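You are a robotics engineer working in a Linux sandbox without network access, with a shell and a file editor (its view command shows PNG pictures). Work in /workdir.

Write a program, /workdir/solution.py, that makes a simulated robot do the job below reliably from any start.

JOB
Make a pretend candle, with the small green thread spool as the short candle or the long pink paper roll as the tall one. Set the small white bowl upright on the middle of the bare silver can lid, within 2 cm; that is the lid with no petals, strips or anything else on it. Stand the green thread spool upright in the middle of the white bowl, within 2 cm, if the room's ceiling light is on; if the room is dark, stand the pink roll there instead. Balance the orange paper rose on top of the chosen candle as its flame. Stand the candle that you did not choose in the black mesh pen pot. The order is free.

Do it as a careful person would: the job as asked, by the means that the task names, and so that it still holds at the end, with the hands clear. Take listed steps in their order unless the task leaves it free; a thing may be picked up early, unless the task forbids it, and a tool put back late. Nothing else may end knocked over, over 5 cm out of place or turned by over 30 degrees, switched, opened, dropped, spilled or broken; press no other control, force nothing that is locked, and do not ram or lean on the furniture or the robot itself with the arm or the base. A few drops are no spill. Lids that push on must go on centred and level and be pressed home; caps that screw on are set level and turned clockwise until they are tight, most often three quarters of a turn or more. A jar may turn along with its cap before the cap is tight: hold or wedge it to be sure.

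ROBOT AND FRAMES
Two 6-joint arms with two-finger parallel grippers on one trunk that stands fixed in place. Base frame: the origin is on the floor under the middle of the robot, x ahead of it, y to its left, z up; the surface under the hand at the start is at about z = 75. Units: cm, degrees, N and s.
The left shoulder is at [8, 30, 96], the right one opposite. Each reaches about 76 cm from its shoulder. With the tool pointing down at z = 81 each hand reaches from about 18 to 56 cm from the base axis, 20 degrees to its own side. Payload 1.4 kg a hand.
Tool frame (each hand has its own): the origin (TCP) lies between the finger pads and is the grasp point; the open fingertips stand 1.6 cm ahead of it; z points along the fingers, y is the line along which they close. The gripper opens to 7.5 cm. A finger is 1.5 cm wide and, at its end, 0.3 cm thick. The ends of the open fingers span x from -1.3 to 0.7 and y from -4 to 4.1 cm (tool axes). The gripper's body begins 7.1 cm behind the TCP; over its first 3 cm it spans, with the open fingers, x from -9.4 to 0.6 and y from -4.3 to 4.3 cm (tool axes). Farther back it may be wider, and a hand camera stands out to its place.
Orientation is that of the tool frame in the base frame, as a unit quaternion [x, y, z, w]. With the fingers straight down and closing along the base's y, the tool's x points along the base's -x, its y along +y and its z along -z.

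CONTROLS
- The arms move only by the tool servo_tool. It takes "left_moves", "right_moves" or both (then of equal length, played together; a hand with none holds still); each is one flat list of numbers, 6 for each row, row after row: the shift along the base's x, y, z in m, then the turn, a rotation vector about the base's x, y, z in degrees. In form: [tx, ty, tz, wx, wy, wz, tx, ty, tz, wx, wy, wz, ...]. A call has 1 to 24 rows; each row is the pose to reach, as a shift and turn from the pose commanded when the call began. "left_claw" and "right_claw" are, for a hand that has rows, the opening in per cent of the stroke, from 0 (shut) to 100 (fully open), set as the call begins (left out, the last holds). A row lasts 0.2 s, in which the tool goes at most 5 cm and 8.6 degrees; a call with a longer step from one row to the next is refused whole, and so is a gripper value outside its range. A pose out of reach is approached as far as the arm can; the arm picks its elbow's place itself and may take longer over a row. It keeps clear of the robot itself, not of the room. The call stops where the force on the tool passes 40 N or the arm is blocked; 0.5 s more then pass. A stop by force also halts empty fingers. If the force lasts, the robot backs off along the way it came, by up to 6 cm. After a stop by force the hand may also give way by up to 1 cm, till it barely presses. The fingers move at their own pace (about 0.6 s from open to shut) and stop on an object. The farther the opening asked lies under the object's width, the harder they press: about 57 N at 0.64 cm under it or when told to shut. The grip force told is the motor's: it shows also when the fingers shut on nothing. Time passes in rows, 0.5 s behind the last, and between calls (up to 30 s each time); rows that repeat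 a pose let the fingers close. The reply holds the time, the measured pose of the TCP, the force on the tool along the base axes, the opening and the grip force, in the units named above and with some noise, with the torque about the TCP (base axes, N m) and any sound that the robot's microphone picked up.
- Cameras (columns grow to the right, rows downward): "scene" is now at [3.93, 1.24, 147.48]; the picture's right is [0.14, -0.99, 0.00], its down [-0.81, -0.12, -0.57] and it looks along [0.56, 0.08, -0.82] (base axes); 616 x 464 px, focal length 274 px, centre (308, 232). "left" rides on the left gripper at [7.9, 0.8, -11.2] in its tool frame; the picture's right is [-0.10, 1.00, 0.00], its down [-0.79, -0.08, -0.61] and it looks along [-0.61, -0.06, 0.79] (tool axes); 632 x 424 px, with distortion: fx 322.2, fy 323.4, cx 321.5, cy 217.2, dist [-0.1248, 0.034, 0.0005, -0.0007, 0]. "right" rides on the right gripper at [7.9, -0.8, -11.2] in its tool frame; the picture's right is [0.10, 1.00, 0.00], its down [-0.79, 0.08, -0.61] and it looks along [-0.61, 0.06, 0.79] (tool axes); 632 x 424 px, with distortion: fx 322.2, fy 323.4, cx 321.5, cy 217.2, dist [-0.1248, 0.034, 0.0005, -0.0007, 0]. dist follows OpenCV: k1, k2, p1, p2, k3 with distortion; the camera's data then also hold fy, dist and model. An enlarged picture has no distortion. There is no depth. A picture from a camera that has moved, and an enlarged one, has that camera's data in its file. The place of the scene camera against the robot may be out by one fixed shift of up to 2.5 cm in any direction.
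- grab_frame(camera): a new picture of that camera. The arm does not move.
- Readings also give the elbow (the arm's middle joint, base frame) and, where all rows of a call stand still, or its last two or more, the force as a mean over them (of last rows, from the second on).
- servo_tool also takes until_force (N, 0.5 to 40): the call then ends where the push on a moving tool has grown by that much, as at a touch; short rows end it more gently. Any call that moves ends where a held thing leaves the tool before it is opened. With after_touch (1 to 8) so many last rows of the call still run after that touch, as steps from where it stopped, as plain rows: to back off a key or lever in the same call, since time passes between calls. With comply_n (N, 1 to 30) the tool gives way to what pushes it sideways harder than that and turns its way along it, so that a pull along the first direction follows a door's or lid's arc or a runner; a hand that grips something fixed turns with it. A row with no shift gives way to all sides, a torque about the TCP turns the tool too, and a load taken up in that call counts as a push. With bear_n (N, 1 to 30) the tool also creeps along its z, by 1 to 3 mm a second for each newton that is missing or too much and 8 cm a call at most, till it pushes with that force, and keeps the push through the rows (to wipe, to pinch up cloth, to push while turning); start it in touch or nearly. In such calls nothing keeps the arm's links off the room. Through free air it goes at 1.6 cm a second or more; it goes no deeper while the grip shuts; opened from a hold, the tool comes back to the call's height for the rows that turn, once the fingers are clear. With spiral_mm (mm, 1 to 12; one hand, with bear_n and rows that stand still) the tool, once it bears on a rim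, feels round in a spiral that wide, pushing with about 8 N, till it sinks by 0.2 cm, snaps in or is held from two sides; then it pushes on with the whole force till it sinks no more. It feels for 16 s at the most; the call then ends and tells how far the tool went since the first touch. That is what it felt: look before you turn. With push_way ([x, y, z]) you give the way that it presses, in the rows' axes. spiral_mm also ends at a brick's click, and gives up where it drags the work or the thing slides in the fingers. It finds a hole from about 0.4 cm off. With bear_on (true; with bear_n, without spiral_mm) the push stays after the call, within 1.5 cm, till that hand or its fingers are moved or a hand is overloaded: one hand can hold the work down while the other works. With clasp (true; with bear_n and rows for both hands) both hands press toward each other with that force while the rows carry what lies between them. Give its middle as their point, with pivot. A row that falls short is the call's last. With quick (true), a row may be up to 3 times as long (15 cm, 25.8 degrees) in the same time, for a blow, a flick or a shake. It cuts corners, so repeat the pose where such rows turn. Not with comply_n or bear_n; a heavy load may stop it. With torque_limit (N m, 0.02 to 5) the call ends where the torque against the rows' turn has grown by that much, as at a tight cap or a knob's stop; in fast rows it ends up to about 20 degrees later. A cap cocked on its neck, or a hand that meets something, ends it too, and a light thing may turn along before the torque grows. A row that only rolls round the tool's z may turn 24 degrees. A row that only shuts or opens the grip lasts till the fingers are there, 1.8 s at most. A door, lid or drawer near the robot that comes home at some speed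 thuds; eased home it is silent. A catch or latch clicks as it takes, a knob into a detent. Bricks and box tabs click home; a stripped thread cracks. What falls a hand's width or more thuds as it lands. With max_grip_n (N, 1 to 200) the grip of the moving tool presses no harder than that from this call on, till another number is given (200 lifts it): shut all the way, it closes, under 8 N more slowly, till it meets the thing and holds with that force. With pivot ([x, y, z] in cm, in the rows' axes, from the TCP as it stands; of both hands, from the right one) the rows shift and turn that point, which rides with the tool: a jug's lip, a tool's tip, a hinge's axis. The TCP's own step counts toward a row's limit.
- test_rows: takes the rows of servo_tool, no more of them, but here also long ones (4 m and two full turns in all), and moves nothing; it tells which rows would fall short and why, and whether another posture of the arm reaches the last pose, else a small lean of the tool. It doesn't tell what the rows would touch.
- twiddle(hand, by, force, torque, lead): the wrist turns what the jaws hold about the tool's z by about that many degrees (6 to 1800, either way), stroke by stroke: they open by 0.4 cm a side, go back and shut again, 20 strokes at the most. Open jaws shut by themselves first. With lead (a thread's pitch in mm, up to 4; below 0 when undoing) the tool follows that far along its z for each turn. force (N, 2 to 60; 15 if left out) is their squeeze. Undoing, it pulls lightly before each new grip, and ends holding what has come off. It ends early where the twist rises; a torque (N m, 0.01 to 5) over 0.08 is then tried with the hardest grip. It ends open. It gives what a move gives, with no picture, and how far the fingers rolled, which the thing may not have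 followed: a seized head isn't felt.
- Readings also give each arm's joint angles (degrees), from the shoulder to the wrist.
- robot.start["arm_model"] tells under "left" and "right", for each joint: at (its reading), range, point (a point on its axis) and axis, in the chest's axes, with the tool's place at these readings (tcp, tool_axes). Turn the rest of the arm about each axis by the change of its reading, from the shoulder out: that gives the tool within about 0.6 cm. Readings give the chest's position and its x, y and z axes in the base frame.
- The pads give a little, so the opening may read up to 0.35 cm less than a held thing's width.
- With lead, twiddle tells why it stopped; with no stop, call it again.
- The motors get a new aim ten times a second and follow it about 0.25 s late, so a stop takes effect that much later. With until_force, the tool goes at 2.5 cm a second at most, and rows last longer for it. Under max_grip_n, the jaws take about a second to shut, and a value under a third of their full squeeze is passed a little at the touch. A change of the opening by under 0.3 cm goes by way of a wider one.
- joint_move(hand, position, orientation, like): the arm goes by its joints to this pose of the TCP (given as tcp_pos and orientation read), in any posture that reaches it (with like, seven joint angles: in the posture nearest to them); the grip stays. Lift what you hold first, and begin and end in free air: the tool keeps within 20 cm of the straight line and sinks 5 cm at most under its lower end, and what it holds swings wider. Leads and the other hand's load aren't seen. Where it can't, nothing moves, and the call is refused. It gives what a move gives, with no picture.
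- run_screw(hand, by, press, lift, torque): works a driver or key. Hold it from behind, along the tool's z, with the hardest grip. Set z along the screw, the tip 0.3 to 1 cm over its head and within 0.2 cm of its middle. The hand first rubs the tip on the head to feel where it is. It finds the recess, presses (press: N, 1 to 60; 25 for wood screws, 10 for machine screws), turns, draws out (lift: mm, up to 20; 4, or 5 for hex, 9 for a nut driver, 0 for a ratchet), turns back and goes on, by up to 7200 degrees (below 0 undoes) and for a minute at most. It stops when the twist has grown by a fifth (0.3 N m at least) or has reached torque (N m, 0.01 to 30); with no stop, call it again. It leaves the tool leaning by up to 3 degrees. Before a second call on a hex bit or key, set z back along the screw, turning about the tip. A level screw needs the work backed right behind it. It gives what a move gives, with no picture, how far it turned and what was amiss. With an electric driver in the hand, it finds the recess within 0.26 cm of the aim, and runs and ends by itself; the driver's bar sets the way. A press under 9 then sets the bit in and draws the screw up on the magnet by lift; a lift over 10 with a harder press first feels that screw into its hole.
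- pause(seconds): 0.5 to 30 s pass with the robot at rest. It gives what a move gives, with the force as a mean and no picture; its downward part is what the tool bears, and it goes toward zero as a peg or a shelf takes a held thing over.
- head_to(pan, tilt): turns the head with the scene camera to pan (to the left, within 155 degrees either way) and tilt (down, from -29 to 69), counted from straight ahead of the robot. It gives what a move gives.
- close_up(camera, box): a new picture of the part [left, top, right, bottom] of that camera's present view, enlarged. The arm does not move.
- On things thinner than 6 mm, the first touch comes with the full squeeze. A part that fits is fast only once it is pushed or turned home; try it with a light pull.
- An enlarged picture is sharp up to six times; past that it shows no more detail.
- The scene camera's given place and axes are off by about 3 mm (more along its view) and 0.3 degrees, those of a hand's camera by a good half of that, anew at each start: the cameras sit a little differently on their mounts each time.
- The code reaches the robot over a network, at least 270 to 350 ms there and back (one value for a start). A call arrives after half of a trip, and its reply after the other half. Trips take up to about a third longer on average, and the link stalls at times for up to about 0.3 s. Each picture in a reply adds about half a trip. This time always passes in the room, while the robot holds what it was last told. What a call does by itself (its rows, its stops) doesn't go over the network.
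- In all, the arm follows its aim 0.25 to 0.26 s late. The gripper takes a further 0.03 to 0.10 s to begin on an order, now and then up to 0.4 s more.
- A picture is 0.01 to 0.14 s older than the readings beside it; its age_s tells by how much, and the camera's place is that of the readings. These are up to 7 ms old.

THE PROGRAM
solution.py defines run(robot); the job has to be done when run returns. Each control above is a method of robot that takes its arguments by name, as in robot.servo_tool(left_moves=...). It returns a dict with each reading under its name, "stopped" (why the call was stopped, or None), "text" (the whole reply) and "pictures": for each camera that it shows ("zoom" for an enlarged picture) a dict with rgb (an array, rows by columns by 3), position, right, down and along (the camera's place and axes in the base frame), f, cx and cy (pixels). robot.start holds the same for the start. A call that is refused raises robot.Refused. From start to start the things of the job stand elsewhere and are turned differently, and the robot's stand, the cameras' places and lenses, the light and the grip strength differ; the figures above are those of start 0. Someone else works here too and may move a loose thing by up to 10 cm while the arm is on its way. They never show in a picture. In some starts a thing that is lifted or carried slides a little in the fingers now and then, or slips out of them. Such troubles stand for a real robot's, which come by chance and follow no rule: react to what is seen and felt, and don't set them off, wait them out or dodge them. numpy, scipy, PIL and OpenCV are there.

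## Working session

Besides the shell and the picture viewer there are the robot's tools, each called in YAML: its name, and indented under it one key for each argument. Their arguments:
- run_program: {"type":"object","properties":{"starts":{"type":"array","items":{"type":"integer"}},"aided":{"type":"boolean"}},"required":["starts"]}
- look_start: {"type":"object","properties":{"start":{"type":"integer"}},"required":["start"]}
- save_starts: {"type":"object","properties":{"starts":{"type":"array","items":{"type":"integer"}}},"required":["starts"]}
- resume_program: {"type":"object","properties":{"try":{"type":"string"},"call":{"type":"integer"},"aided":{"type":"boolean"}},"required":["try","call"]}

Start 0 reads:
clock: 0.0
left_tcp_pos: [39.78, 30.06, 88.55]
left_orientation: [0.004, 1.0, 0.004, 0.002]
left_ft_force: [-0.1, -0.3, 0.4]
left_torque: [0.04, -0.02, -0.01]
left_gripper_width: 7.49
left_gripper_force: 0.1
left_joint angles: [0.1, 26.7, 0.0, 93.2, 59.9, 90.4, -0.3]
left_elbow: [19.84, 29.93, 119.69]
right_tcp_pos: [39.73, -30.23, 88.47]
right_orientation: [0.0, 1.0, -0.003, 0.001]
right_ft_force: [0.2, 0.2, 0.4]
right_torque: [-0.01, 0.03, -0.01]
right_gripper_width: 7.49
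right_gripper_force: 0.2
right_joint angles: [-0.3, 26.7, 0.0, 93.3, 59.8, 90.3, -0.2]
right_elbow: [19.92, -30.14, 119.5]
chest position: [0.01, 0.0, 95.99]
chest axes: [[1.0, 0.0, 0.0], [0.0, 1.0, 0.0], [0.0, 0.0, 1.0]]
head pan, tilt: [8.3, 55.2]
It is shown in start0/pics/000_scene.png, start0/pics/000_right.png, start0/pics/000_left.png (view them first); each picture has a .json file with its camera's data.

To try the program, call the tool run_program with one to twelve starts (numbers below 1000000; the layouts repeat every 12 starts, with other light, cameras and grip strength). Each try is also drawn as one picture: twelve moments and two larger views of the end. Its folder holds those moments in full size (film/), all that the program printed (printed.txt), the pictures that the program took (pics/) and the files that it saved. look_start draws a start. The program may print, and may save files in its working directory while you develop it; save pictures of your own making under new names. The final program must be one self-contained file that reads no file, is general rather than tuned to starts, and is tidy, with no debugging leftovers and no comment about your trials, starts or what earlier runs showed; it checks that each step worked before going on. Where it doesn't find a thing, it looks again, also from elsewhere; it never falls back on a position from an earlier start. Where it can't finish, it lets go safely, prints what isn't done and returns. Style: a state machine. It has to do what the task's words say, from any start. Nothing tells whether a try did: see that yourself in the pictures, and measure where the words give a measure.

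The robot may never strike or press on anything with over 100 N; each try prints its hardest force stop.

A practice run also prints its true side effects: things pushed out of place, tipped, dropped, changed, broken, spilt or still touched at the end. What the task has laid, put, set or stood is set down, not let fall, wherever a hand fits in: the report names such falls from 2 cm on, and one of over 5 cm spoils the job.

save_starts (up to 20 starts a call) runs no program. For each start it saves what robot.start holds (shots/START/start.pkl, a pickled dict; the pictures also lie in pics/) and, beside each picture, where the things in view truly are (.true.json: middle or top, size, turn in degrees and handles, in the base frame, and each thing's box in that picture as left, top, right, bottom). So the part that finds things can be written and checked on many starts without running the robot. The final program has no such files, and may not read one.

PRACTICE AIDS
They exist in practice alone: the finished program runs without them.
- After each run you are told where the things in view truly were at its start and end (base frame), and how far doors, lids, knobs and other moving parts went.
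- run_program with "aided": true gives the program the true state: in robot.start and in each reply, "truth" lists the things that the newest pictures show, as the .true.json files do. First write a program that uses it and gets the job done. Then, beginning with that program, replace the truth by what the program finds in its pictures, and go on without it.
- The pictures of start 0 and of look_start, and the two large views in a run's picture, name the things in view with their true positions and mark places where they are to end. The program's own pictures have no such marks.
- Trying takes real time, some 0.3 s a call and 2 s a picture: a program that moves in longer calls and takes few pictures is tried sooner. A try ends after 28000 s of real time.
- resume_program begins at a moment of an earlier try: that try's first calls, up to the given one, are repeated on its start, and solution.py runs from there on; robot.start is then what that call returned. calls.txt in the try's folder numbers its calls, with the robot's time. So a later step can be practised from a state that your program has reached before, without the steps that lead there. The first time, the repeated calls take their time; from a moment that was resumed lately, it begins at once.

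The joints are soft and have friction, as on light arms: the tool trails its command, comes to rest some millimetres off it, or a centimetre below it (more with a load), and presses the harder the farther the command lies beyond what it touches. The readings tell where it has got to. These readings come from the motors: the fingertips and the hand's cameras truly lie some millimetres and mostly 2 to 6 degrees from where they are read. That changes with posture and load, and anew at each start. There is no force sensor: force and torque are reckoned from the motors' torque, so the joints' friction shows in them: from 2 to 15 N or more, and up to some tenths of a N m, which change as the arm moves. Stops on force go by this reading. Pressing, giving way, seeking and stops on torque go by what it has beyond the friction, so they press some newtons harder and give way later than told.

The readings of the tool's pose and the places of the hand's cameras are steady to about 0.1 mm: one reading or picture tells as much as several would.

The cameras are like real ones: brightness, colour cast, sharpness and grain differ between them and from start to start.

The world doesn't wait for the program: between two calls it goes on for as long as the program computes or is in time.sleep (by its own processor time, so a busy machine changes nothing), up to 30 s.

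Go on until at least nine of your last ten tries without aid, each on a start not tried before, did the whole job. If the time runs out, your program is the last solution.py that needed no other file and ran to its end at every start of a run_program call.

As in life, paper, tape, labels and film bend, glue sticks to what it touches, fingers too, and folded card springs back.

```bash
cd /workdir; ls -laR . | head -50; cat start0/pics/*.json; nproc; free -g; python3 -c "import cv2, numpy, scipy; print(cv2.__version__, numpy.__version__, scipy.__version__)"; pip list 2>/dev/null
```

```text
.:
total 16
drwxr-xr-x  4 agent agent 4096 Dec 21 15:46 .
drwxr-xr-x 22 root  root  4096 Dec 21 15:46 ..
drwxr-xr-x  2 agent agent 4096 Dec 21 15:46 pics
drwxr-xr-x  3 agent agent 4096 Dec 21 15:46 start0

./pics:
total 8
drwxr-xr-x 2 agent agent 4096 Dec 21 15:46 .
drwxr-xr-x 4 agent agent 4096 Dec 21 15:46 ..

./start0:
total 12
drwxr-xr-x 3 agent agent 4096 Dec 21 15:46 .
drwxr-xr-x 4 agent agent 4096 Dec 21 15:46 ..
drwxr-xr-x 2 agent agent 4096 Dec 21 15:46 pics

./start0/pics:
total 1060
drwxr-xr-x 2 agent agent   4096 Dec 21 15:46 .
drwxr-xr-x 3 agent agent   4096 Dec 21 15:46 ..
-rw-r--r-- 1 agent agent    273 Jan  1  1970 000_left.json
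-rw-r--r-- 1 agent agent 352630 Jan  1  1970 000_left.png
-rw-r--r-- 1 agent agent    275 Jan  1  1970 000_right.json
-rw-r--r-- 1 agent agent 321776 Jan  1  1970 000_right.png
-rw-r--r-- 1 agent agent    193 Jan  1  1970 000_scene.json
-rw-r--r-- 1 agent agent 382256 Jan  1  1970 000_scene.png
{"position": [31.83, 30.78, 99.74], "right": [0.1063, 0.9943, 0.007], "down": [0.7846, -0.0882, 0.6138], "along": [0.6109, -0.0598, -0.7895], "f": 322.2, "cx": 321.5, "cy": 217.2, "fy": 323.4, "dist": [-0.1248, 0.034, 0.0005, -0.0007, 0], "model": "radial", "age_s": 0.045}{"position": [31.73, -30.96, 99.68], "right": [-0.0955, 0.9954, -0.0046], "down": [0.7859, 0.0782, 0.6134], "along": [0.6109, 0.0549, -0.7898], "f": 322.2, "cx": 321.5, "cy": 217.2, "fy": 323.4, "dist": [-0.1248, 0.034, 0.0005, -0.0007, 0], "model": "radial", "age_s": 0.052}{"position": [3.93, 1.24, 147.48], "right": [0.1438, -0.9896, 0.0], "down": [-0.8128, -0.1181, -0.5704], "along": [0.5645, 0.082, -0.8214], "f": 273.8, "cx": 308.0, "cy": 232.0, "age_s": 0.034}2
               total        used        free      shared  buff/cache   available
Mem:               3           0           3           0           0           3
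Swap:              0           0           0
4.12.0 2.3.5 1.16.1
```

View /workdir/start0/pics/000_scene.png

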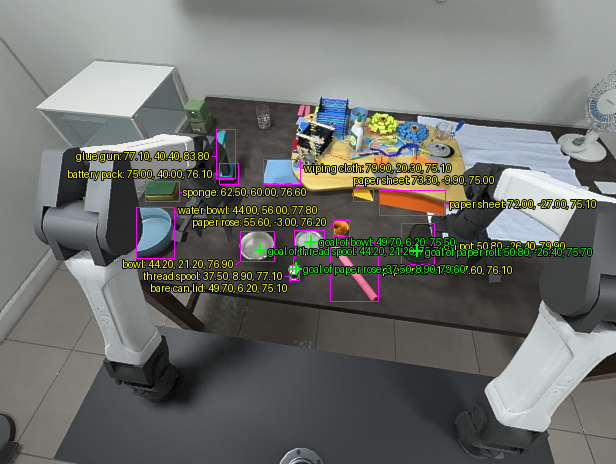

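View /workdir/start0/pics/000_right.png

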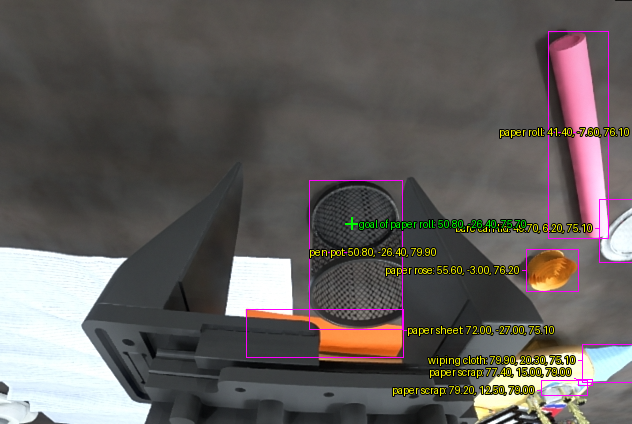

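View /workdir/start0/pics/000_left.png

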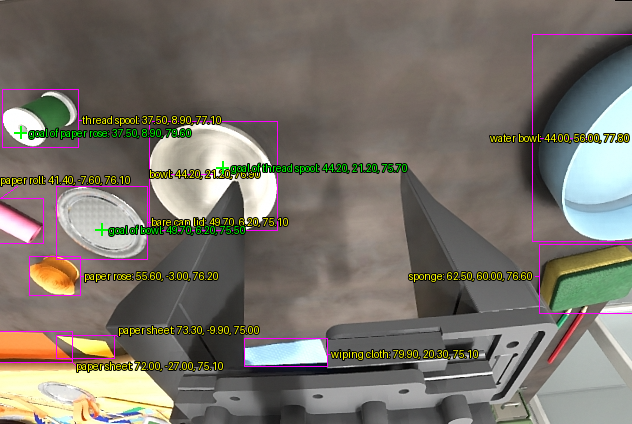

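save_starts:
  starts: [0,1,2,3,4,5,6,7,8,9,10,11,12,13,14,15,16,17,18,19]

```text
shots/0: start.pkl, pics/000_scene.true.json, pics/000_right.true.json, pics/000_left.true.json
shots/1: start.pkl, pics/000_scene.true.json, pics/000_right.true.json, pics/000_left.true.json
shots/2: start.pkl, pics/000_scene.true.json, pics/000_right.true.json, pics/000_left.true.json
shots/3: start.pkl, pics/000_scene.true.json, pics/000_right.true.json, pics/000_left.true.json
shots/4: start.pkl, pics/000_scene.true.json, pics/000_right.true.json, pics/000_left.true.json
shots/5: start.pkl, pics/000_scene.true.json, pics/000_right.true.json, pics/000_left.true.json
shots/6: start.pkl, pics/000_scene.true.json, pics/000_right.true.json, pics/000_left.true.json
shots/7: start.pkl, pics/000_scene.true.json, pics/000_right.true.json, pics/000_left.true.json
shots/8: start.pkl, pics/000_scene.true.json, pics/000_right.true.json, pics/000_left.true.json
shots/9: start.pkl, pics/000_scene.true.json, pics/000_right.true.json, pics/000_left.true.json
shots/10: start.pkl, pics/000_scene.true.json, pics/000_right.true.json, pics/000_left.true.json
shots/11: start.pkl, pics/000_scene.true.json, pics/000_right.true.json, pics/000_left.true.json
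shots/12: start.pkl, pics/000_scene.true.json, pics/000_right.true.json, pics/000_left.true.json
shots/13: start.pkl, pics/000_scene.true.json, pics/000_right.true.json, pics/000_left.true.json
shots/14: start.pkl, pics/000_scene.true.json, pics/000_right.true.json, pics/000_left.true.json
shots/15: start.pkl, pics/000_scene.true.json, pics/000_right.true.json, pics/000_left.true.json
shots/16: start.pkl, pics/000_scene.true.json, pics/000_right.true.json, pics/000_left.true.json
shots/17: start.pkl, pics/000_scene.true.json, pics/000_right.true.json, pics/000_left.true.json
shots/18: start.pkl, pics/000_scene.true.json, pics/000_right.true.json, pics/000_left.true.json
shots/19: start.pkl, pics/000_scene.true.json, pics/000_right.true.json, pics/000_left.true.json
```

```bash
cd /workdir; ls shots/0 shots/0/pics; cat shots/0/pics/000_scene.true.json; python3 -c "
import pickle
d=pickle.load(open('shots/0/start.pkl','rb'))
for k,v in d.items():
    if k=='pictures':
        for c,p in v.items(): print(c,{a:(b if a!='rgb' else b.shape) for a,b in p.items()})
    else: print(k,repr(v))
"
python3 -c "
from PIL import Image
import numpy as np
for g in range(2):
    W=Image.new('RGB',(616*3,464*2))
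    for i in range(6):
        W.paste(Image.open(f'shots/{g*6+i}/pics/000_scene.png'),(616*(i%3),464*(i//3)))
    W.save(f'pics/m{g}.png')
"
```

```text
shots/0:
pics
start.pkl

shots/0/pics:
000_left.json
000_left.png
000_left.true.json
000_right.json
000_right.png
000_right.true.json
000_scene.json
000_scene.png
000_scene.true.json
{"time_s": 0.0, "things": [{"name": "bowl", "centre": [44.2, 21.2, 76.9], "size": [10.0, 9.8, 3.7], "yaw": -67.0, "tilt": 0, "foot_top_z": [75.0, 78.7], "box": [240, 231, 274, 261]}, {"name": "bare can lid", "centre": [49.7, 6.2, 75.1], "size": [9.5, 9.5, 0.2], "yaw": 176.0, "tilt": 0, "foot_top_z": [75.0, 75.2], "box": [294, 230, 324, 255]}, {"name": "thread spool", "centre": [37.5, 8.9, 77.1], "size": [2.8, 2.8, 4.3], "yaw": 36.0, "tilt": 0, "foot_top_z": [75.0, 79.3], "box": [289, 265, 299, 280]}, {"name": "bead bowl", "top": [44.2, 21.2, 75.7], "size": [4.7, 4.7], "yaw": -67.0}, {"name": "paper rose", "centre": [55.6, -3.0, 76.2], "size": [5.2, 5.2, 2.4], "yaw": -34.0, "tilt": 0, "foot_top_z": [75.0, 77.4], "box": [333, 220, 349, 236]}, {"name": "paper roll", "centre": [41.4, -7.6, 76.1], "size": [20.4, 2.2, 2.2], "yaw": 39.0, "tilt": 0, "foot_top_z": [75.0, 77.2], "box": [330, 242, 378, 301]}, {"name": "pen pot", "centre": [50.8, -26.4, 79.9], "size": [8.0, 8.0, 9.8], "yaw": -47.0, "tilt": 0, "foot_top_z": [75.0, 84.8], "box": [401, 223, 434, 264]}, {"name": "water bowl", "centre": [44.0, 56.0, 77.8], "size": [16.4, 16.0, 5.6], "yaw": -90.0, "tilt": 0, "foot_top_z": [75.0, 80.6], "box": [136, 207, 174, 258]}, {"name": "paper sheet", "centre": [72.0, -27.0, 75.1], "corners": [[77.1, -15.8, 75.0], [69.0, -15.8, 75.0], [66.7, -37.9, 75.1], [75.4, -38.5, 75.1]], "top_z": 75.2, "box": [379, 190, 445, 215]}, {"name": "glue gun", "centre": [77.1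, 40.4, 83.8], "size": [14.2, 4.4, 13.1], "yaw": 10.0, "tilt": 0, "foot_top_z": [77.2, 90.3], "box": [216, 129, 235, 178]}, {"name": "battery pack", "centre": [75.0, 40.0, 76.1], "size": [9.2, 5.6, 2.2], "yaw": 10.0, "tilt": 0, "foot_top_z": [75.0, 77.2], "box": [219, 163, 238, 184]}, {"name": "sponge", "centre": [62.5, 60.0, 76.6], "corners": [[66.2, 56.1, 75.3], [64.7, 64.9, 75.3], [58.8, 63.9, 75.3], [60.3, 55.1, 76.7]], "top_z": 78.2, "box": [145, 181, 179, 201]}, {"name": "paper sheet", "centre": [73.3, -9.9, 75.0], "corners": [[76.6, -7.4, 75.0], [71.6, -6.2, 75.0], [69.8, -13.9, 75.0], [75.2, -12.0, 75.0]], "top_z": 75.0, "box": [353, 189, 373, 201]}, {"name": "paper scrap", "centre": [77.4, 15.0, 79.0], "corners": [[77.9, 13.6, 79.0], [78.3, 16.2, 79.0], [76.4, 15.7, 79.0], [77.9, 13.6, 79.0]], "top_z": 79.0}, {"name": "wiping cloth", "centre": [79.9, 20.3, 75.1], "corners": [[86.8, 14.0, 75.1], [85.3, 27.7, 75.2], [72.6, 26.7, 75.2], [74.1, 13.0, 75.2]], "top_z": 75.2, "box": [263, 159, 300, 184]}, {"name": "paper scrap", "centre": [79.2, 12.5, 79.0], "corners": [[81.4, 16.7, 79.0], [78.4, 16.1, 79.0], [77.3, 9.1, 79.0], [79.8, 8.3, 79.0]], "top_z": 79.0}]}stopped None
text 'clock: 0.0\nleft_tcp_pos: [39.78, 30.06, 88.55]\nleft_orientation: [0.004, 1.0, 0.004, 0.002]\nleft_ft_force: [-0.1, -0.3, 0.4]\nleft_torque: [0.04, -0.02, -0.01]\nleft_gripper_width: 7.49\nleft_gripper_force: 0.1\nleft_joint angles: [0.1, 26.7, 0.0, 93.2, 59.9, 90.4, -0.3]\nleft_elbow: [19.84, 29.93, 119.69]\nright_tcp_pos: [39.73, -30.23, 88.47]\nright_orientation: [0.0, 1.0, -0.003, 0.001]\nright_ft_force: [0.2, 0.2, 0.4]\nright_torque: [-0.01, 0.03, -0.01]\nright_gripper_width: 7.49\nright_gripper_force: 0.2\nright_joint angles: [-0.3, 26.7, 0.0, 93.3, 59.8, 90.3, -0.2]\nright_elbow: [19.92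, -30.14, 119.5]\nchest position: [0.01, 0.0, 95.99]\nchest axes: [[1.0, 0.0, 0.0], [0.0, 1.0, 0.0], [0.0, 0.0, 1.0]]\nhead pan, tilt: [8.3, 55.2]'
clock 0.0
left_tcp_pos [39.78, 30.06, 88.55]
left_orientation [0.004, 1.0, 0.004, 0.002]
left_ft_force [-0.1, -0.3, 0.4]
left_torque [0.04, -0.02, -0.01]
left_gripper_width 7.49
left_gripper_force 0.1
left_joint angles [0.1, 26.7, 0.0, 93.2, 59.9, 90.4, -0.3]
left_elbow [19.84, 29.93, 119.69]
right_tcp_pos [39.73, -30.23, 88.47]
right_orientation [0.0, 1.0, -0.003, 0.001]
right_ft_force [0.2, 0.2, 0.4]
right_torque [-0.01, 0.03, -0.01]
right_gripper_width 7.49
right_gripper_force 0.2
right_joint angles [-0.3, 26.7, 0.0, 93.3, 59.8, 90.3, -0.2]
right_elbow [19.92, -30.14, 119.5]
chest position [0.01, 0.0, 95.99]
chest axes [[1.0, 0.0, 0.0], [0.0, 1.0, 0.0], [0.0, 0.0, 1.0]]
head pan, tilt [8.3, 55.2]
scene {'position': array([  3.93,   1.24, 147.48]), 'right': array([ 0.1438, -0.9896,  0.    ]), 'down': array([-0.8128, -0.1181, -0.5704]), 'along': array([ 0.5645,  0.082 , -0.8214]), 'f': 273.8, 'cx': 308.0, 'cy': 232.0, 'age_s': 0.034, 'rgb': (464, 616, 3)}
right {'position': array([ 31.73, -30.96,  99.68]), 'right': array([-0.0955,  0.9954, -0.0046]), 'down': array([0.7859, 0.0782, 0.6134]), 'along': array([ 0.6109,  0.0549, -0.7898]), 'f': 322.2, 'cx': 321.5, 'cy': 217.2, 'fy': 323.4, 'dist': array([-0.1248,  0.034 ,  0.0005, -0.0007,  0.    ]), 'model': 'radial', 'age_s': 0.052, 'rgb': (424, 632, 3)}
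left {'position': array([31.83, 30.78, 99.74]), 'right': array([0.1063, 0.9943, 0.007 ]), 'down': array([ 0.7846, -0.0882,  0.6138]), 'along': array([ 0.6109, -0.0598, -0.7895]), 'f': 322.2, 'cx': 321.5, 'cy': 217.2, 'fy': 323.4, 'dist': array([-0.1248,  0.034 ,  0.0005, -0.0007,  0.    ]), 'model': 'radial', 'age_s': 0.045, 'rgb': (424, 632, 3)}
arm_model {'left': {'at': [0.13, 26.69, 0.0, 93.18, 59.95, 90.39, -0.31], 'range': [[-148.0, 173.0], [-88.0, 118.0], [0.0, 0.0], [2.0, 175.0], [-88.0, 88.0], [2.0, 178.0], [-118.0, 118.0]], 'point': [[6.0, 30.0, -4.09], [8.0, 29.99, 0.0], [8.0, 29.99, 0.0], [19.86, 29.97, 23.59], [44.09, 29.91, 16.59], [48.07, 29.9, 9.2], [44.13, 29.93, 5.66]], 'axis': [[0.0, 0.0, -1.0], [0.0023, 1.0, 0.0], [0.0, 0.0, 0.0], [0.0023, 1.0, 0.0], [0.0023, 1.0, 0.0], [1.0, -0.0023, 0.0032], [-0.0033, -0.0068, 1.0]], 'slides': [False, False, False, False, False, False, False], 'tcp': [39.77, 30.06, -7.45], 'tool_axes': [[-1.0, 0.0078, -0.0032], [0.0078, 0.9999, 0.0068], [0.0033, 0.0068, -1.0]]}, 'right': {'at': [-0.26, 26.71, 0.0, 93.34, 59.82, 90.27, -0.22], 'range': [[-148.0, 173.0], [-88.0, 118.0], [0.0, 0.0], [2.0, 175.0], [-88.0, 88.0], [2.0, 178.0], [-118.0, 118.0]], 'point': [[6.0, -30.0, -4.09], [8.0, -30.01, 0.0], [8.0, -30.01, 0.0], [19.86, -30.06, 23.58], [44.08, -30.17, 16.51], [48.04, -30.19, 9.12], [44.1, -30.19, 5.58]], 'axis': [[0.0, 0.0, 1.0], [0.0046, 1.0, 0.0], [0.0, 0.0, 0.0], [0.0046, 1.0, 0.0], [0.0046, 1.0, 0.0], [-1.0, 0.0046, -0.0022], [0.0022, -0.0048, -1.0]], 'slides': [False, False, False, False, False, False, False], 'tcp': [39.73, -30.25, -7.53], 'tool_axes': [[-1.0, 0.0008, -0.0022], [0.0008, 1.0, -0.0048], [0.0022, -0.0048, -1.0]]}}
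```

View /workdir/pics/m0.png

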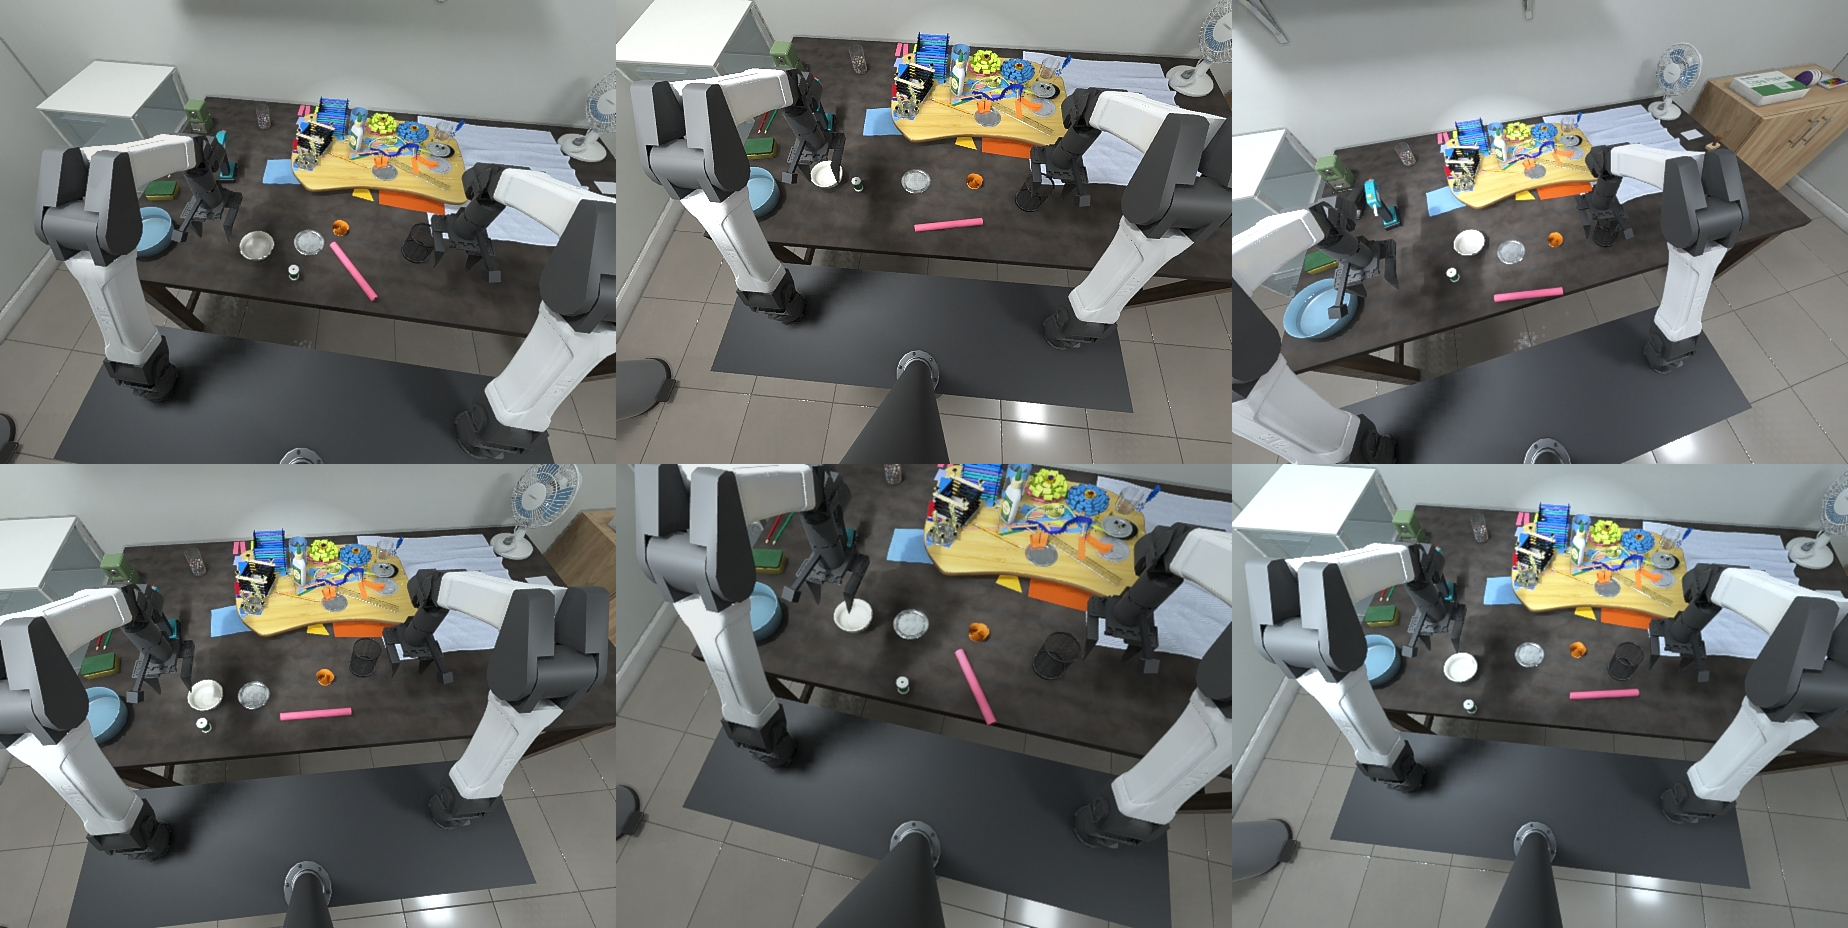

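View /workdir/pics/m1.png

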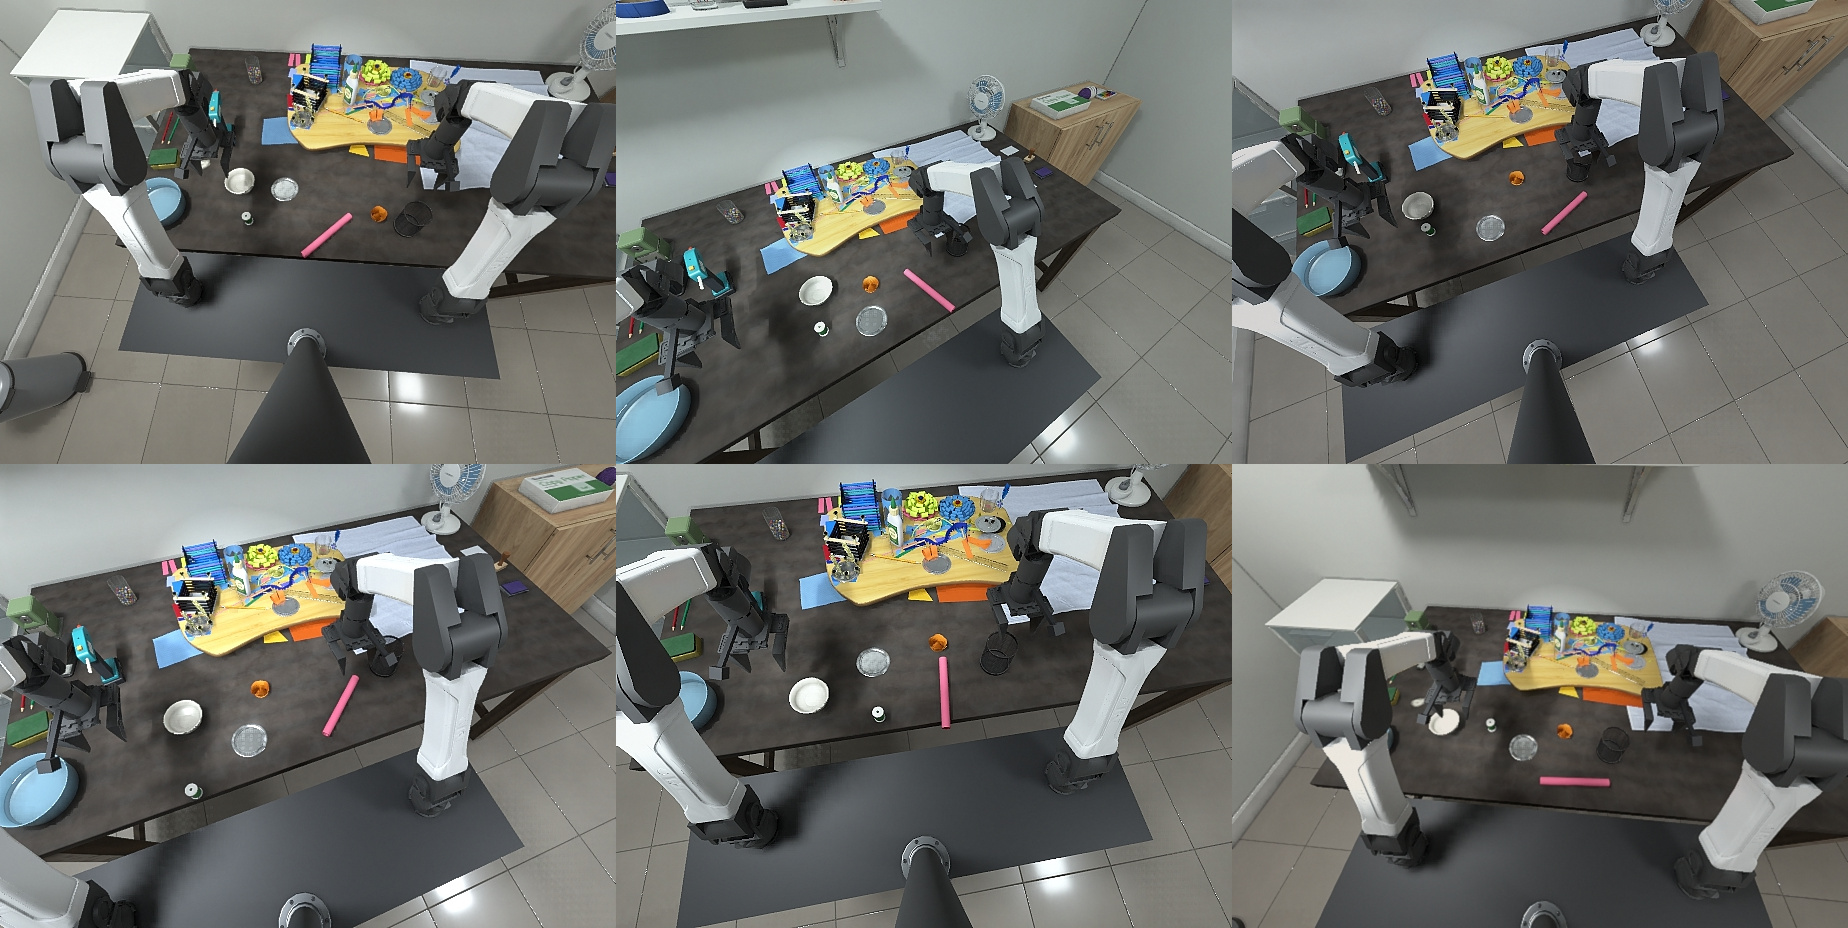

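```bash
cd /workdir; python3 -c "
import json,pickle,numpy as np
for s in range(20):
    d=pickle.load(open(f'shots/{s}/start.pkl','rb'))
    T={}
    for c in ['scene','left','right']:
        for t in json.load(open(f'shots/{s}/pics/000_{c}.true.json'))['things']:
            T.setdefault(t['name'],t)
    print(s,[round(float(d['pictures'][c]['rgb'].mean())) for c in ['scene','left','right']], d['pictures']['scene']['position'],d['pictures']['scene']['f'],d['text'].split('\n')[-1], d['left_tcp_pos'],d['right_tcp_pos'])
    if s<13:
      for n in ['bowl','bare can lid','thread spool','paper rose','paper roll','pen pot','water bowl','glue gun']:
        t=T.get(n)
        print('    ',n,t and (t['centre'],t['size'],t['yaw'],t['tilt']))
      print('   ',list(T))
"
```

```text
0 [111, 117, 97] [  3.93   1.24 147.48] 273.8 head pan, tilt: [8.3, 55.2] [39.78, 30.06, 88.55] [39.73, -30.23, 88.47]
     bowl ([44.2, 21.2, 76.9], [10.0, 9.8, 3.7], -67.0, 0)
     bare can lid ([49.7, 6.2, 75.1], [9.5, 9.5, 0.2], 176.0, 0)
     thread spool ([37.5, 8.9, 77.1], [2.8, 2.8, 4.3], 36.0, 0)
     paper rose ([55.6, -3.0, 76.2], [5.2, 5.2, 2.4], -34.0, 0)
     paper roll ([41.4, -7.6, 76.1], [20.4, 2.2, 2.2], 39.0, 0)
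     pen pot ([50.8, -26.4, 79.9], [8.0, 8.0, 9.8], -47.0, 0)
     water bowl ([44.0, 56.0, 77.8], [16.4, 16.0, 5.6], -90.0, 0)
     glue gun ([77.1, 40.4, 83.8], [14.2, 4.4, 13.1], 10.0, 0)
    ['bowl', 'bare can lid', 'thread spool', 'bead bowl', 'paper rose', 'paper roll', 'pen pot', 'water bowl', 'paper sheet', 'glue gun', 'battery pack', 'sponge', 'paper scrap', 'wiping cloth']
1 [112, 104, 87] [  2.21   0.58 145.92] 259.0 head pan, tilt: [4.9, 66.7] [39.72, 29.97, 88.49] [39.75, -30.29, 88.44]
     bowl ([48.0, 34.3, 76.9], [10.0, 9.8, 3.7], 71.0, 0)
     bare can lid ([50.0, 6.0, 75.1], [9.5, 9.5, 0.2], 91.0, 0)
     thread spool ([45.7, 24.2, 77.1], [2.8, 2.8, 4.3], -104.0, 0)
     paper rose ([50.7, -13.0, 76.2], [5.2, 5.2, 2.4], 54.0, 0)
     paper roll ([34.5, -5.4, 76.1], [20.4, 2.2, 2.2], 102.0, 0)
     pen pot ([45.5, -30.2, 79.9], [8.0, 8.0, 9.8], -42.0, 0)
     water bowl ([39.0, 56.0, 77.8], [16.4, 16.0, 5.6], -90.0, 0)
     glue gun ([72.1, 40.4, 83.8], [14.2, 4.4, 13.1], 10.0, 0)
    ['bowl', 'bare can lid', 'thread spool', 'bead bowl', 'paper rose', 'paper roll', 'pen pot', 'water bowl', 'paper sheet', 'glue gun', 'battery pack', 'sponge', 'paper scrap', 'wiping cloth', 'can lid with two petals']
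2 [125, 103, 95] [  3.66  -2.45 147.48] 248.1 head pan, tilt: [-16.5, 55.2] [39.29, 30.29, 89.2] [39.72, -30.23, 88.44]
     bowl ([54.5, 8.5, 76.9], [10.0, 9.8, 3.7], 9.0, 0)
     bare can lid ([49.1, -4.3, 75.1], [9.5, 9.5, 0.2], 26.0, 0)
     thread spool ([44.6, 15.0, 77.1], [2.8, 2.8, 4.3], -62.0, 0)
     paper rose ([48.5, -19.8, 76.2], [5.2, 5.2, 2.4], -83.0, 0)
     paper roll ([32.2, -6.0, 76.1], [20.4, 2.2, 2.2], 80.0, 0)
     pen pot ([45.2, -37.1, 79.9], [8.0, 8.0, 9.8], 23.0, 0)
     water bowl ([44.0, 51.0, 77.8], [16.4, 16.0, 5.6], -90.0, 0)
     glue gun ([77.1, 35.4, 83.8], [14.2, 4.4, 13.1], 10.0, 0)
    ['bowl', 'bare can lid', 'thread spool', 'bead bowl', 'paper rose', 'paper roll', 'pen pot', 'water bowl', 'paper sheet', 'glue gun', 'sponge', 'battery pack', 'can lid with two petals', 'paper scrap', 'ruler']
3 [109, 117, 92] [  2.94  -0.65 146.49] 266.9 head pan, tilt: [-4.9, 62.2] [39.75, 29.93, 88.45] [39.39, -30.1, 88.44]
     bowl ([43.0, 25.5, 76.9], [10.0, 9.8, 3.7], -94.0, 0)
     bare can lid ([43.6, 12.1, 75.1], [9.5, 9.5, 0.2], -13.0, 0)
     thread spool ([33.9, 25.5, 77.1], [2.8, 2.8, 4.3], 137.0, 0)
     paper rose ([47.1, -10.2, 76.2], [5.2, 5.2, 2.4], 17.0, 0)
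     paper roll ([35.0, -6.0, 76.1], [20.4, 2.2, 2.2], -90.0, 0)
     pen pot ([50.7, -22.6, 79.9], [8.0, 8.0, 9.8], 107.0, 0)
     water bowl ([39.0, 56.0, 77.8], [16.4, 16.0, 5.6], -90.0, 0)
     glue gun ([72.1, 40.4, 83.8], [14.2, 4.4, 13.1], 10.0, 0)
    ['bowl', 'bare can lid', 'thread spool', 'bead bowl', 'paper rose', 'paper roll', 'pen pot', 'water bowl', 'paper sheet', 'glue gun', 'battery pack', 'sponge', 'paper scrap', 'wiping cloth']
4 [92, 119, 91] [  1.72   1.5  145.68] 309.0 head pan, tilt: [13.3, 68.8] [39.8, 30.06, 88.58] [39.79, -30.29, 88.43]
     bowl ([44.4, 28.9, 76.9], [10.0, 9.8, 3.7], 146.0, 0)
     bare can lid ([47.4, 14.2, 75.1], [9.5, 9.5, 0.2], 102.0, 0)
     thread spool ([28.4, 11.4, 77.1], [2.8, 2.8, 4.3], 156.0, 0)
     paper rose ([48.1, -3.8, 76.2], [5.2, 5.2, 2.4], -116.0, 0)
     paper roll ([32.8, -5.7, 76.1], [20.4, 2.2, 2.2], 33.0, 0)
     pen pot ([43.1, -23.0, 79.9], [8.0, 8.0, 9.8], 17.0, 0)
     water bowl ([39.0, 56.0, 77.8], [16.4, 16.0, 5.6], -90.0, 0)
     glue gun ([72.1, 40.4, 83.8], [14.2, 4.4, 13.1], 10.0, 0)
    ['bowl', 'bare can lid', 'thread spool', 'bead bowl', 'paper rose', 'paper roll', 'pen pot', 'water bowl', 'glue gun switch', 'paper sheet', 'glue gun', 'battery pack', 'sponge', 'paper scrap', 'wiping cloth']
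5 [117, 100, 84] [  2.12   0.67 145.86] 253.8 head pan, tilt: [5.7, 67.2] [39.68, 29.98, 88.52] [39.7, -30.0, 88.43]
     bowl ([39.5, 27.9, 76.9], [10.0, 9.8, 3.7], -24.0, 0)
     bare can lid ([48.3, 7.7, 75.1], [9.5, 9.5, 0.2], 164.0, 0)
     thread spool ([27.4, 22.7, 77.1], [2.8, 2.8, 4.3], 7.0, 0)
     paper rose ([50.8, -7.8, 76.2], [5.2, 5.2, 2.4], 101.0, 0)
     paper roll ([35.8, -16.5, 76.1], [20.4, 2.2, 2.2], 99.0, 0)
     pen pot ([45.4, -21.9, 79.9], [8.0, 8.0, 9.8], 62.0, 0)
     water bowl ([39.0, 56.0, 77.8], [16.4, 16.0, 5.6], -90.0, 0)
     glue gun ([72.1, 40.4, 83.8], [14.2, 4.4, 13.1], 10.0, 0)
    ['bowl', 'bare can lid', 'thread spool', 'bead bowl', 'paper rose', 'paper roll', 'pen pot', 'water bowl', 'paper sheet', 'glue gun', 'battery pack', 'sponge', 'paper scrap', 'wiping cloth', 'can lid with two petals']
6 [112, 114, 88] [  1.88   0.46 145.69] 236.0 head pan, tilt: [4.1, 68.8] [39.71, 30.29, 88.57] [39.87, -30.12, 88.45]
     bowl ([44.0, 26.0, 76.9], [10.0, 9.8, 3.7], 133.0, 0)
     bare can lid ([43.9, 11.0, 75.1], [9.5, 9.5, 0.2], -98.0, 0)
     thread spool ([30.9, 21.5, 77.1], [2.8, 2.8, 4.3], 153.0, 0)
     paper rose ([35.8, -20.9, 76.2], [5.2, 5.2, 2.4], 117.0, 0)
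     paper roll ([27.5, -4.3, 76.1], [20.4, 2.2, 2.2], -45.0, 0)
     pen pot ([32.7, -29.9, 79.9], [8.0, 8.0, 9.8], 2.0, 0)
     water bowl ([34.0, 51.0, 77.8], [16.4, 16.0, 5.6], -90.0, 0)
     glue gun ([67.1, 35.4, 83.8], [14.2, 4.4, 13.1], 10.0, 0)
    ['bowl', 'bare can lid', 'thread spool', 'bead bowl', 'paper rose', 'paper roll', 'pen pot', 'water bowl', 'glue gun', 'paper sheet', 'battery pack', 'sponge', 'can lid with two petals', 'ruler', 'paper scrap']
7 [113, 106, 91] [  3.42  -4.73 148.3 ] 242.9 head pan, tilt: [-30.5, 50.0] [39.82, 30.35, 88.57] [39.83, -30.27, 88.48]
     bowl ([51.2, 8.4, 76.9], [10.0, 9.8, 3.7], 164.0, 0)
     bare can lid ([35.0, -3.2, 75.1], [9.5, 9.5, 0.2], 97.0, 0)
     thread spool ([38.9, 10.3, 77.1], [2.8, 2.8, 4.3], -50.0, 0)
     paper rose ([45.6, -7.3, 76.2], [5.2, 5.2, 2.4], -64.0, 0)
     paper roll ([34.6, -23.0, 76.1], [20.4, 2.2, 2.2], -162.0, 0)
     pen pot ([44.3, -41.2, 79.9], [8.0, 8.0, 9.8], -160.0, 0)
     water bowl ([39.0, 51.0, 77.8], [16.4, 16.0, 5.6], -90.0, 0)
     glue gun ([72.1, 35.4, 83.8], [14.2, 4.4, 13.1], 10.0, 0)
    ['bowl', 'bare can lid', 'thread spool', 'bead bowl', 'paper rose', 'paper roll', 'pen pot', 'hot glue stick', 'water bowl', 'paper sheet', 'glue gun', 'sponge', 'battery pack', 'can lid with two petals', 'paper scrap']
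8 [100, 102, 99] [  1.48  -2.29 145.68] 230.2 head pan, tilt: [-20.6, 68.8] [39.9, 29.81, 88.47] [39.72, -30.13, 88.46]
     bowl ([50.6, 22.5, 76.9], [10.0, 9.8, 3.7], 2.0, 0)
     bare can lid ([36.3, 2.6, 75.1], [9.5, 9.5, 0.2], -80.0, 0)
     thread spool ([41.6, 21.3, 77.1], [2.8, 2.8, 4.3], -76.0, 0)
     paper rose ([50.9, -11.5, 76.2], [5.2, 5.2, 2.4], 70.0, 0)
     paper roll ([32.3, -22.3, 76.1], [20.4, 2.2, 2.2], 114.0, 0)
     pen pot ([46.0, -33.0, 79.9], [8.0, 8.0, 9.8], 144.0, 0)
     water bowl ([39.0, 51.0, 77.8], [16.4, 16.0, 5.6], -90.0, 0)
     glue gun ([72.1, 35.4, 83.8], [14.2, 4.4, 13.1], 10.0, 0)
    ['bowl', 'bare can lid', 'thread spool', 'bead bowl', 'paper rose', 'paper roll', 'pen pot', 'hot glue stick', 'water bowl', 'paper sheet', 'glue gun', 'battery pack', 'sponge', 'can lid with two petals', 'paper scrap']
9 [116, 112, 88] [  2.85  -2.7  146.8 ] 287.6 head pan, tilt: [-19.9, 59.9] [39.77, 30.18, 88.57] [39.83, -29.98, 88.44]
     bowl ([46.5, 16.2, 76.9], [10.0, 9.8, 3.7], -21.0, 0)
     bare can lid ([35.6, 1.4, 75.1], [9.5, 9.5, 0.2], 127.0, 0)
     thread spool ([26.5, 16.8, 77.1], [2.8, 2.8, 4.3], -121.0, 0)
     paper rose ([49.3, -5.5, 76.2], [5.2, 5.2, 2.4], 56.0, 0)
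     paper roll ([36.7, -25.6, 76.1], [20.4, 2.2, 2.2], -47.0, 0)
     pen pot ([45.1, -43.1, 79.9], [8.0, 8.0, 9.8], -116.0, 0)
     water bowl ([39.0, 51.0, 77.8], [16.4, 16.0, 5.6], -90.0, 0)
     glue gun ([72.1, 35.4, 83.8], [14.2, 4.4, 13.1], 10.0, 0)
    ['bowl', 'bare can lid', 'thread spool', 'bead bowl', 'paper rose', 'paper roll', 'pen pot', 'hot glue stick', 'water bowl', 'paper sheet', 'glue gun', 'sponge', 'battery pack', 'can lid with two petals', 'paper scrap']
10 [99, 106, 76] [  2.19  -1.09 145.96] 288.1 head pan, tilt: [-9.1, 66.5] [39.92, 29.9, 88.58] [39.84, -29.97, 88.45]
     bowl ([36.3, 23.5, 76.9], [10.0, 9.8, 3.7], -96.0, 0)
     bare can lid ([45.6, 6.7, 75.1], [9.5, 9.5, 0.2], -64.0, 0)
     thread spool ([28.7, 6.5, 77.1], [2.8, 2.8, 4.3], 50.0, 0)
     paper rose ([48.3, -12.3, 76.2], [5.2, 5.2, 2.4], 180.0, 0)
     paper roll ([32.9, -11.4, 76.1], [20.4, 2.2, 2.2], -8.0, 0)
     pen pot ([39.9, -27.2, 79.9], [8.0, 8.0, 9.8], -170.0, 0)
     water bowl ([39.0, 56.0, 77.8], [16.4, 16.0, 5.6], -90.0, 0)
     glue gun ([72.1, 40.4, 83.8], [14.2, 4.4, 13.1], 10.0, 0)
    ['bowl', 'bare can lid', 'thread spool', 'bead bowl', 'paper rose', 'paper roll', 'pen pot', 'water bowl', 'glue gun switch', 'paper sheet', 'glue gun', 'battery pack', 'sponge', 'paper scrap', 'wiping cloth']
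11 [108, 117, 93] [  4.35   0.73 147.91] 236.7 head pan, tilt: [4.7, 52.5] [39.65, 30.27, 88.52] [39.68, -30.08, 88.47]
     bowl ([42.9, 37.6, 76.9], [10.0, 9.8, 3.7], 33.0, 0)
     bare can lid ([37.4, 9.7, 75.1], [9.5, 9.5, 0.2], -72.0, 0)
     thread spool ([43.5, 21.6, 77.1], [2.8, 2.8, 4.3], -53.0, 0)
     paper rose ([43.8, -3.6, 76.2], [5.2, 5.2, 2.4], 165.0, 0)
     paper roll ([27.0, -7.0, 76.1], [20.4, 2.2, 2.2], -87.0, 0)
     pen pot ([38.0, -18.4, 79.9], [8.0, 8.0, 9.8], 75.0, 0)
     water bowl ([34.0, 61.0, 77.8], [16.4, 16.0, 5.6], -90.0, 0)
     glue gun ([67.1, 45.4, 83.8], [14.2, 4.4, 13.1], 10.0, 0)
    ['bowl', 'bare can lid', 'thread spool', 'bead bowl', 'paper rose', 'paper roll', 'pen pot', 'glue gun switch', 'paper sheet', 'glue gun', 'paper scrap', 'water bowl', 'wiping cloth', 'tassel stand', 'ruler']
12 [120, 121, 91] [  2.13  -0.26 145.84] 250.1 head pan, tilt: [-2.3, 67.4] [39.77, 29.87, 88.54] [39.75, -30.27, 88.46]
     bowl ([44.2, 21.2, 76.9], [10.0, 9.8, 3.7], -67.0, 0)
     bare can lid ([49.7, 6.2, 75.1], [9.5, 9.5, 0.2], 176.0, 0)
     thread spool ([37.5, 8.9, 77.1], [2.8, 2.8, 4.3], 36.0, 0)
     paper rose ([55.6, -3.0, 76.2], [5.2, 5.2, 2.4], -34.0, 0)
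     paper roll ([41.4, -7.6, 76.1], [20.4, 2.2, 2.2], 39.0, 0)
     pen pot ([50.8, -26.4, 79.9], [8.0, 8.0, 9.8], -47.0, 0)
     water bowl ([44.0, 56.0, 77.8], [16.4, 16.0, 5.6], -90.0, 0)
     glue gun ([77.1, 40.4, 83.8], [14.2, 4.4, 13.1], 10.0, 0)
    ['bowl', 'bare can lid', 'thread spool', 'bead bowl', 'paper rose', 'paper roll', 'pen pot', 'water bowl', 'paper sheet', 'glue gun', 'battery pack', 'sponge', 'paper scrap', 'wiping cloth']
13 [104, 98, 68] [  1.85  -0.72 145.68] 261.9 head pan, tilt: [-6.4, 68.8] [39.73, 30.01, 88.46] [39.77, -30.12, 88.45]
14 [114, 112, 81] [  3.55  -1.68 147.18] 255.1 head pan, tilt: [-11.6, 57.2] [39.25, 30.26, 89.08] [39.72, -30.23, 88.46]
15 [109, 115, 100] [  3.11  -0.82 146.65] 303.3 head pan, tilt: [-6.1, 61.0] [39.77, 29.92, 88.52] [39.4, -30.13, 88.46]
16 [109, 114, 90] [  3.07  -1.23 146.66] 250.5 head pan, tilt: [-9.2, 60.9] [39.8, 29.97, 88.51] [39.8, -30.3, 88.44]
17 [113, 142, 106] [  1.74   1.43 145.69] 293.3 head pan, tilt: [12.7, 68.8] [39.66, 29.85, 88.55] [39.7, -30.07, 88.47]
18 [118, 90, 86] [  1.97   0.41 145.74] 232.0 head pan, tilt: [3.6, 68.3] [39.72, 29.95, 88.47] [39.85, -30.11, 88.43]
19 [105, 83, 83] [  3.67  -2.86 147.65] 310.6 head pan, tilt: [-19.1, 54.2] [39.84, 30.31, 88.6] [39.87, -29.98, 88.44]
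```

look_start:
  start: 7

```text
clock: 0.0
left_tcp_pos: [39.82, 30.35, 88.57]
left_orientation: [0.0, 1.0, 0.004, 0.003]
left_ft_force: [0.3, -0.5, 0.5]
left_torque: [0.01, 0.0, 0.03]
left_gripper_width: 7.5
left_gripper_force: 0.0
left_joint angles: [-0.3, 26.7, 0.0, 93.1, 59.9, 90.5, -0.3]
left_elbow: [20.02, 30.21, 119.82]
right_tcp_pos: [39.83, -30.27, 88.48]
right_orientation: [0.001, 1.0, -0.004, 0.004]
right_ft_force: [-0.6, 0.0, -0.2]
right_torque: [-0.06, -0.02, 0.02]
right_gripper_width: 7.49
right_gripper_force: 0.1
right_joint angles: [-0.2, 26.7, 0.0, 93.3, 59.6, 90.4, -0.2]
right_elbow: [19.87, -29.94, 119.62]
chest position: [0.01, 0.0, 96.01]
chest axes: [[1.0, 0.0, 0.0], [0.0, 1.0, 0.0], [0.0, 0.0, 1.0]]
head pan, tilt: [-30.5, 50.0]
pictures: runs/002_start7/pics/000_scene.png, runs/002_start7/pics/000_right.png, runs/002_start7/pics/000_left.png
```

save_starts:
  starts: [20,21,22,23,101,202,303,404,505,606,707,808,909,1010,5111,77212,123413,500014,900015,999999]

```text
shots/20: start.pkl, pics/000_scene.true.json, pics/000_right.true.json, pics/000_left.true.json
shots/21: start.pkl, pics/000_scene.true.json, pics/000_right.true.json, pics/000_left.true.json
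shots/22: start.pkl, pics/000_scene.true.json, pics/000_right.true.json, pics/000_left.true.json
shots/23: start.pkl, pics/000_scene.true.json, pics/000_right.true.json, pics/000_left.true.json
shots/101: start.pkl, pics/000_scene.true.json, pics/000_right.true.json, pics/000_left.true.json
shots/202: start.pkl, pics/000_scene.true.json, pics/000_right.true.json, pics/000_left.true.json
shots/303: start.pkl, pics/000_scene.true.json, pics/000_right.true.json, pics/000_left.true.json
shots/404: start.pkl, pics/000_scene.true.json, pics/000_right.true.json, pics/000_left.true.json
shots/505: start.pkl, pics/000_scene.true.json, pics/000_right.true.json, pics/000_left.true.json
shots/606: start.pkl, pics/000_scene.true.json, pics/000_right.true.json, pics/000_left.true.json
shots/707: start.pkl, pics/000_scene.true.json, pics/000_right.true.json, pics/000_left.true.json
shots/808: start.pkl, pics/000_scene.true.json, pics/000_right.true.json, pics/000_left.true.json
shots/909: start.pkl, pics/000_scene.true.json, pics/000_right.true.json, pics/000_left.true.json
shots/1010: start.pkl, pics/000_scene.true.json, pics/000_right.true.json, pics/000_left.true.json
shots/5111: start.pkl, pics/000_scene.true.json, pics/000_right.true.json, pics/000_left.true.json
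shots/77212: start.pkl, pics/000_scene.true.json, pics/000_right.true.json, pics/000_left.true.json
shots/123413: start.pkl, pics/000_scene.true.json, pics/000_right.true.json, pics/000_left.true.json
shots/500014: start.pkl, pics/000_scene.true.json, pics/000_right.true.json, pics/000_left.true.json
shots/900015: start.pkl, pics/000_scene.true.json, pics/000_right.true.json, pics/000_left.true.json
shots/999999: start.pkl, pics/000_scene.true.json, pics/000_right.true.json, pics/000_left.true.json
```

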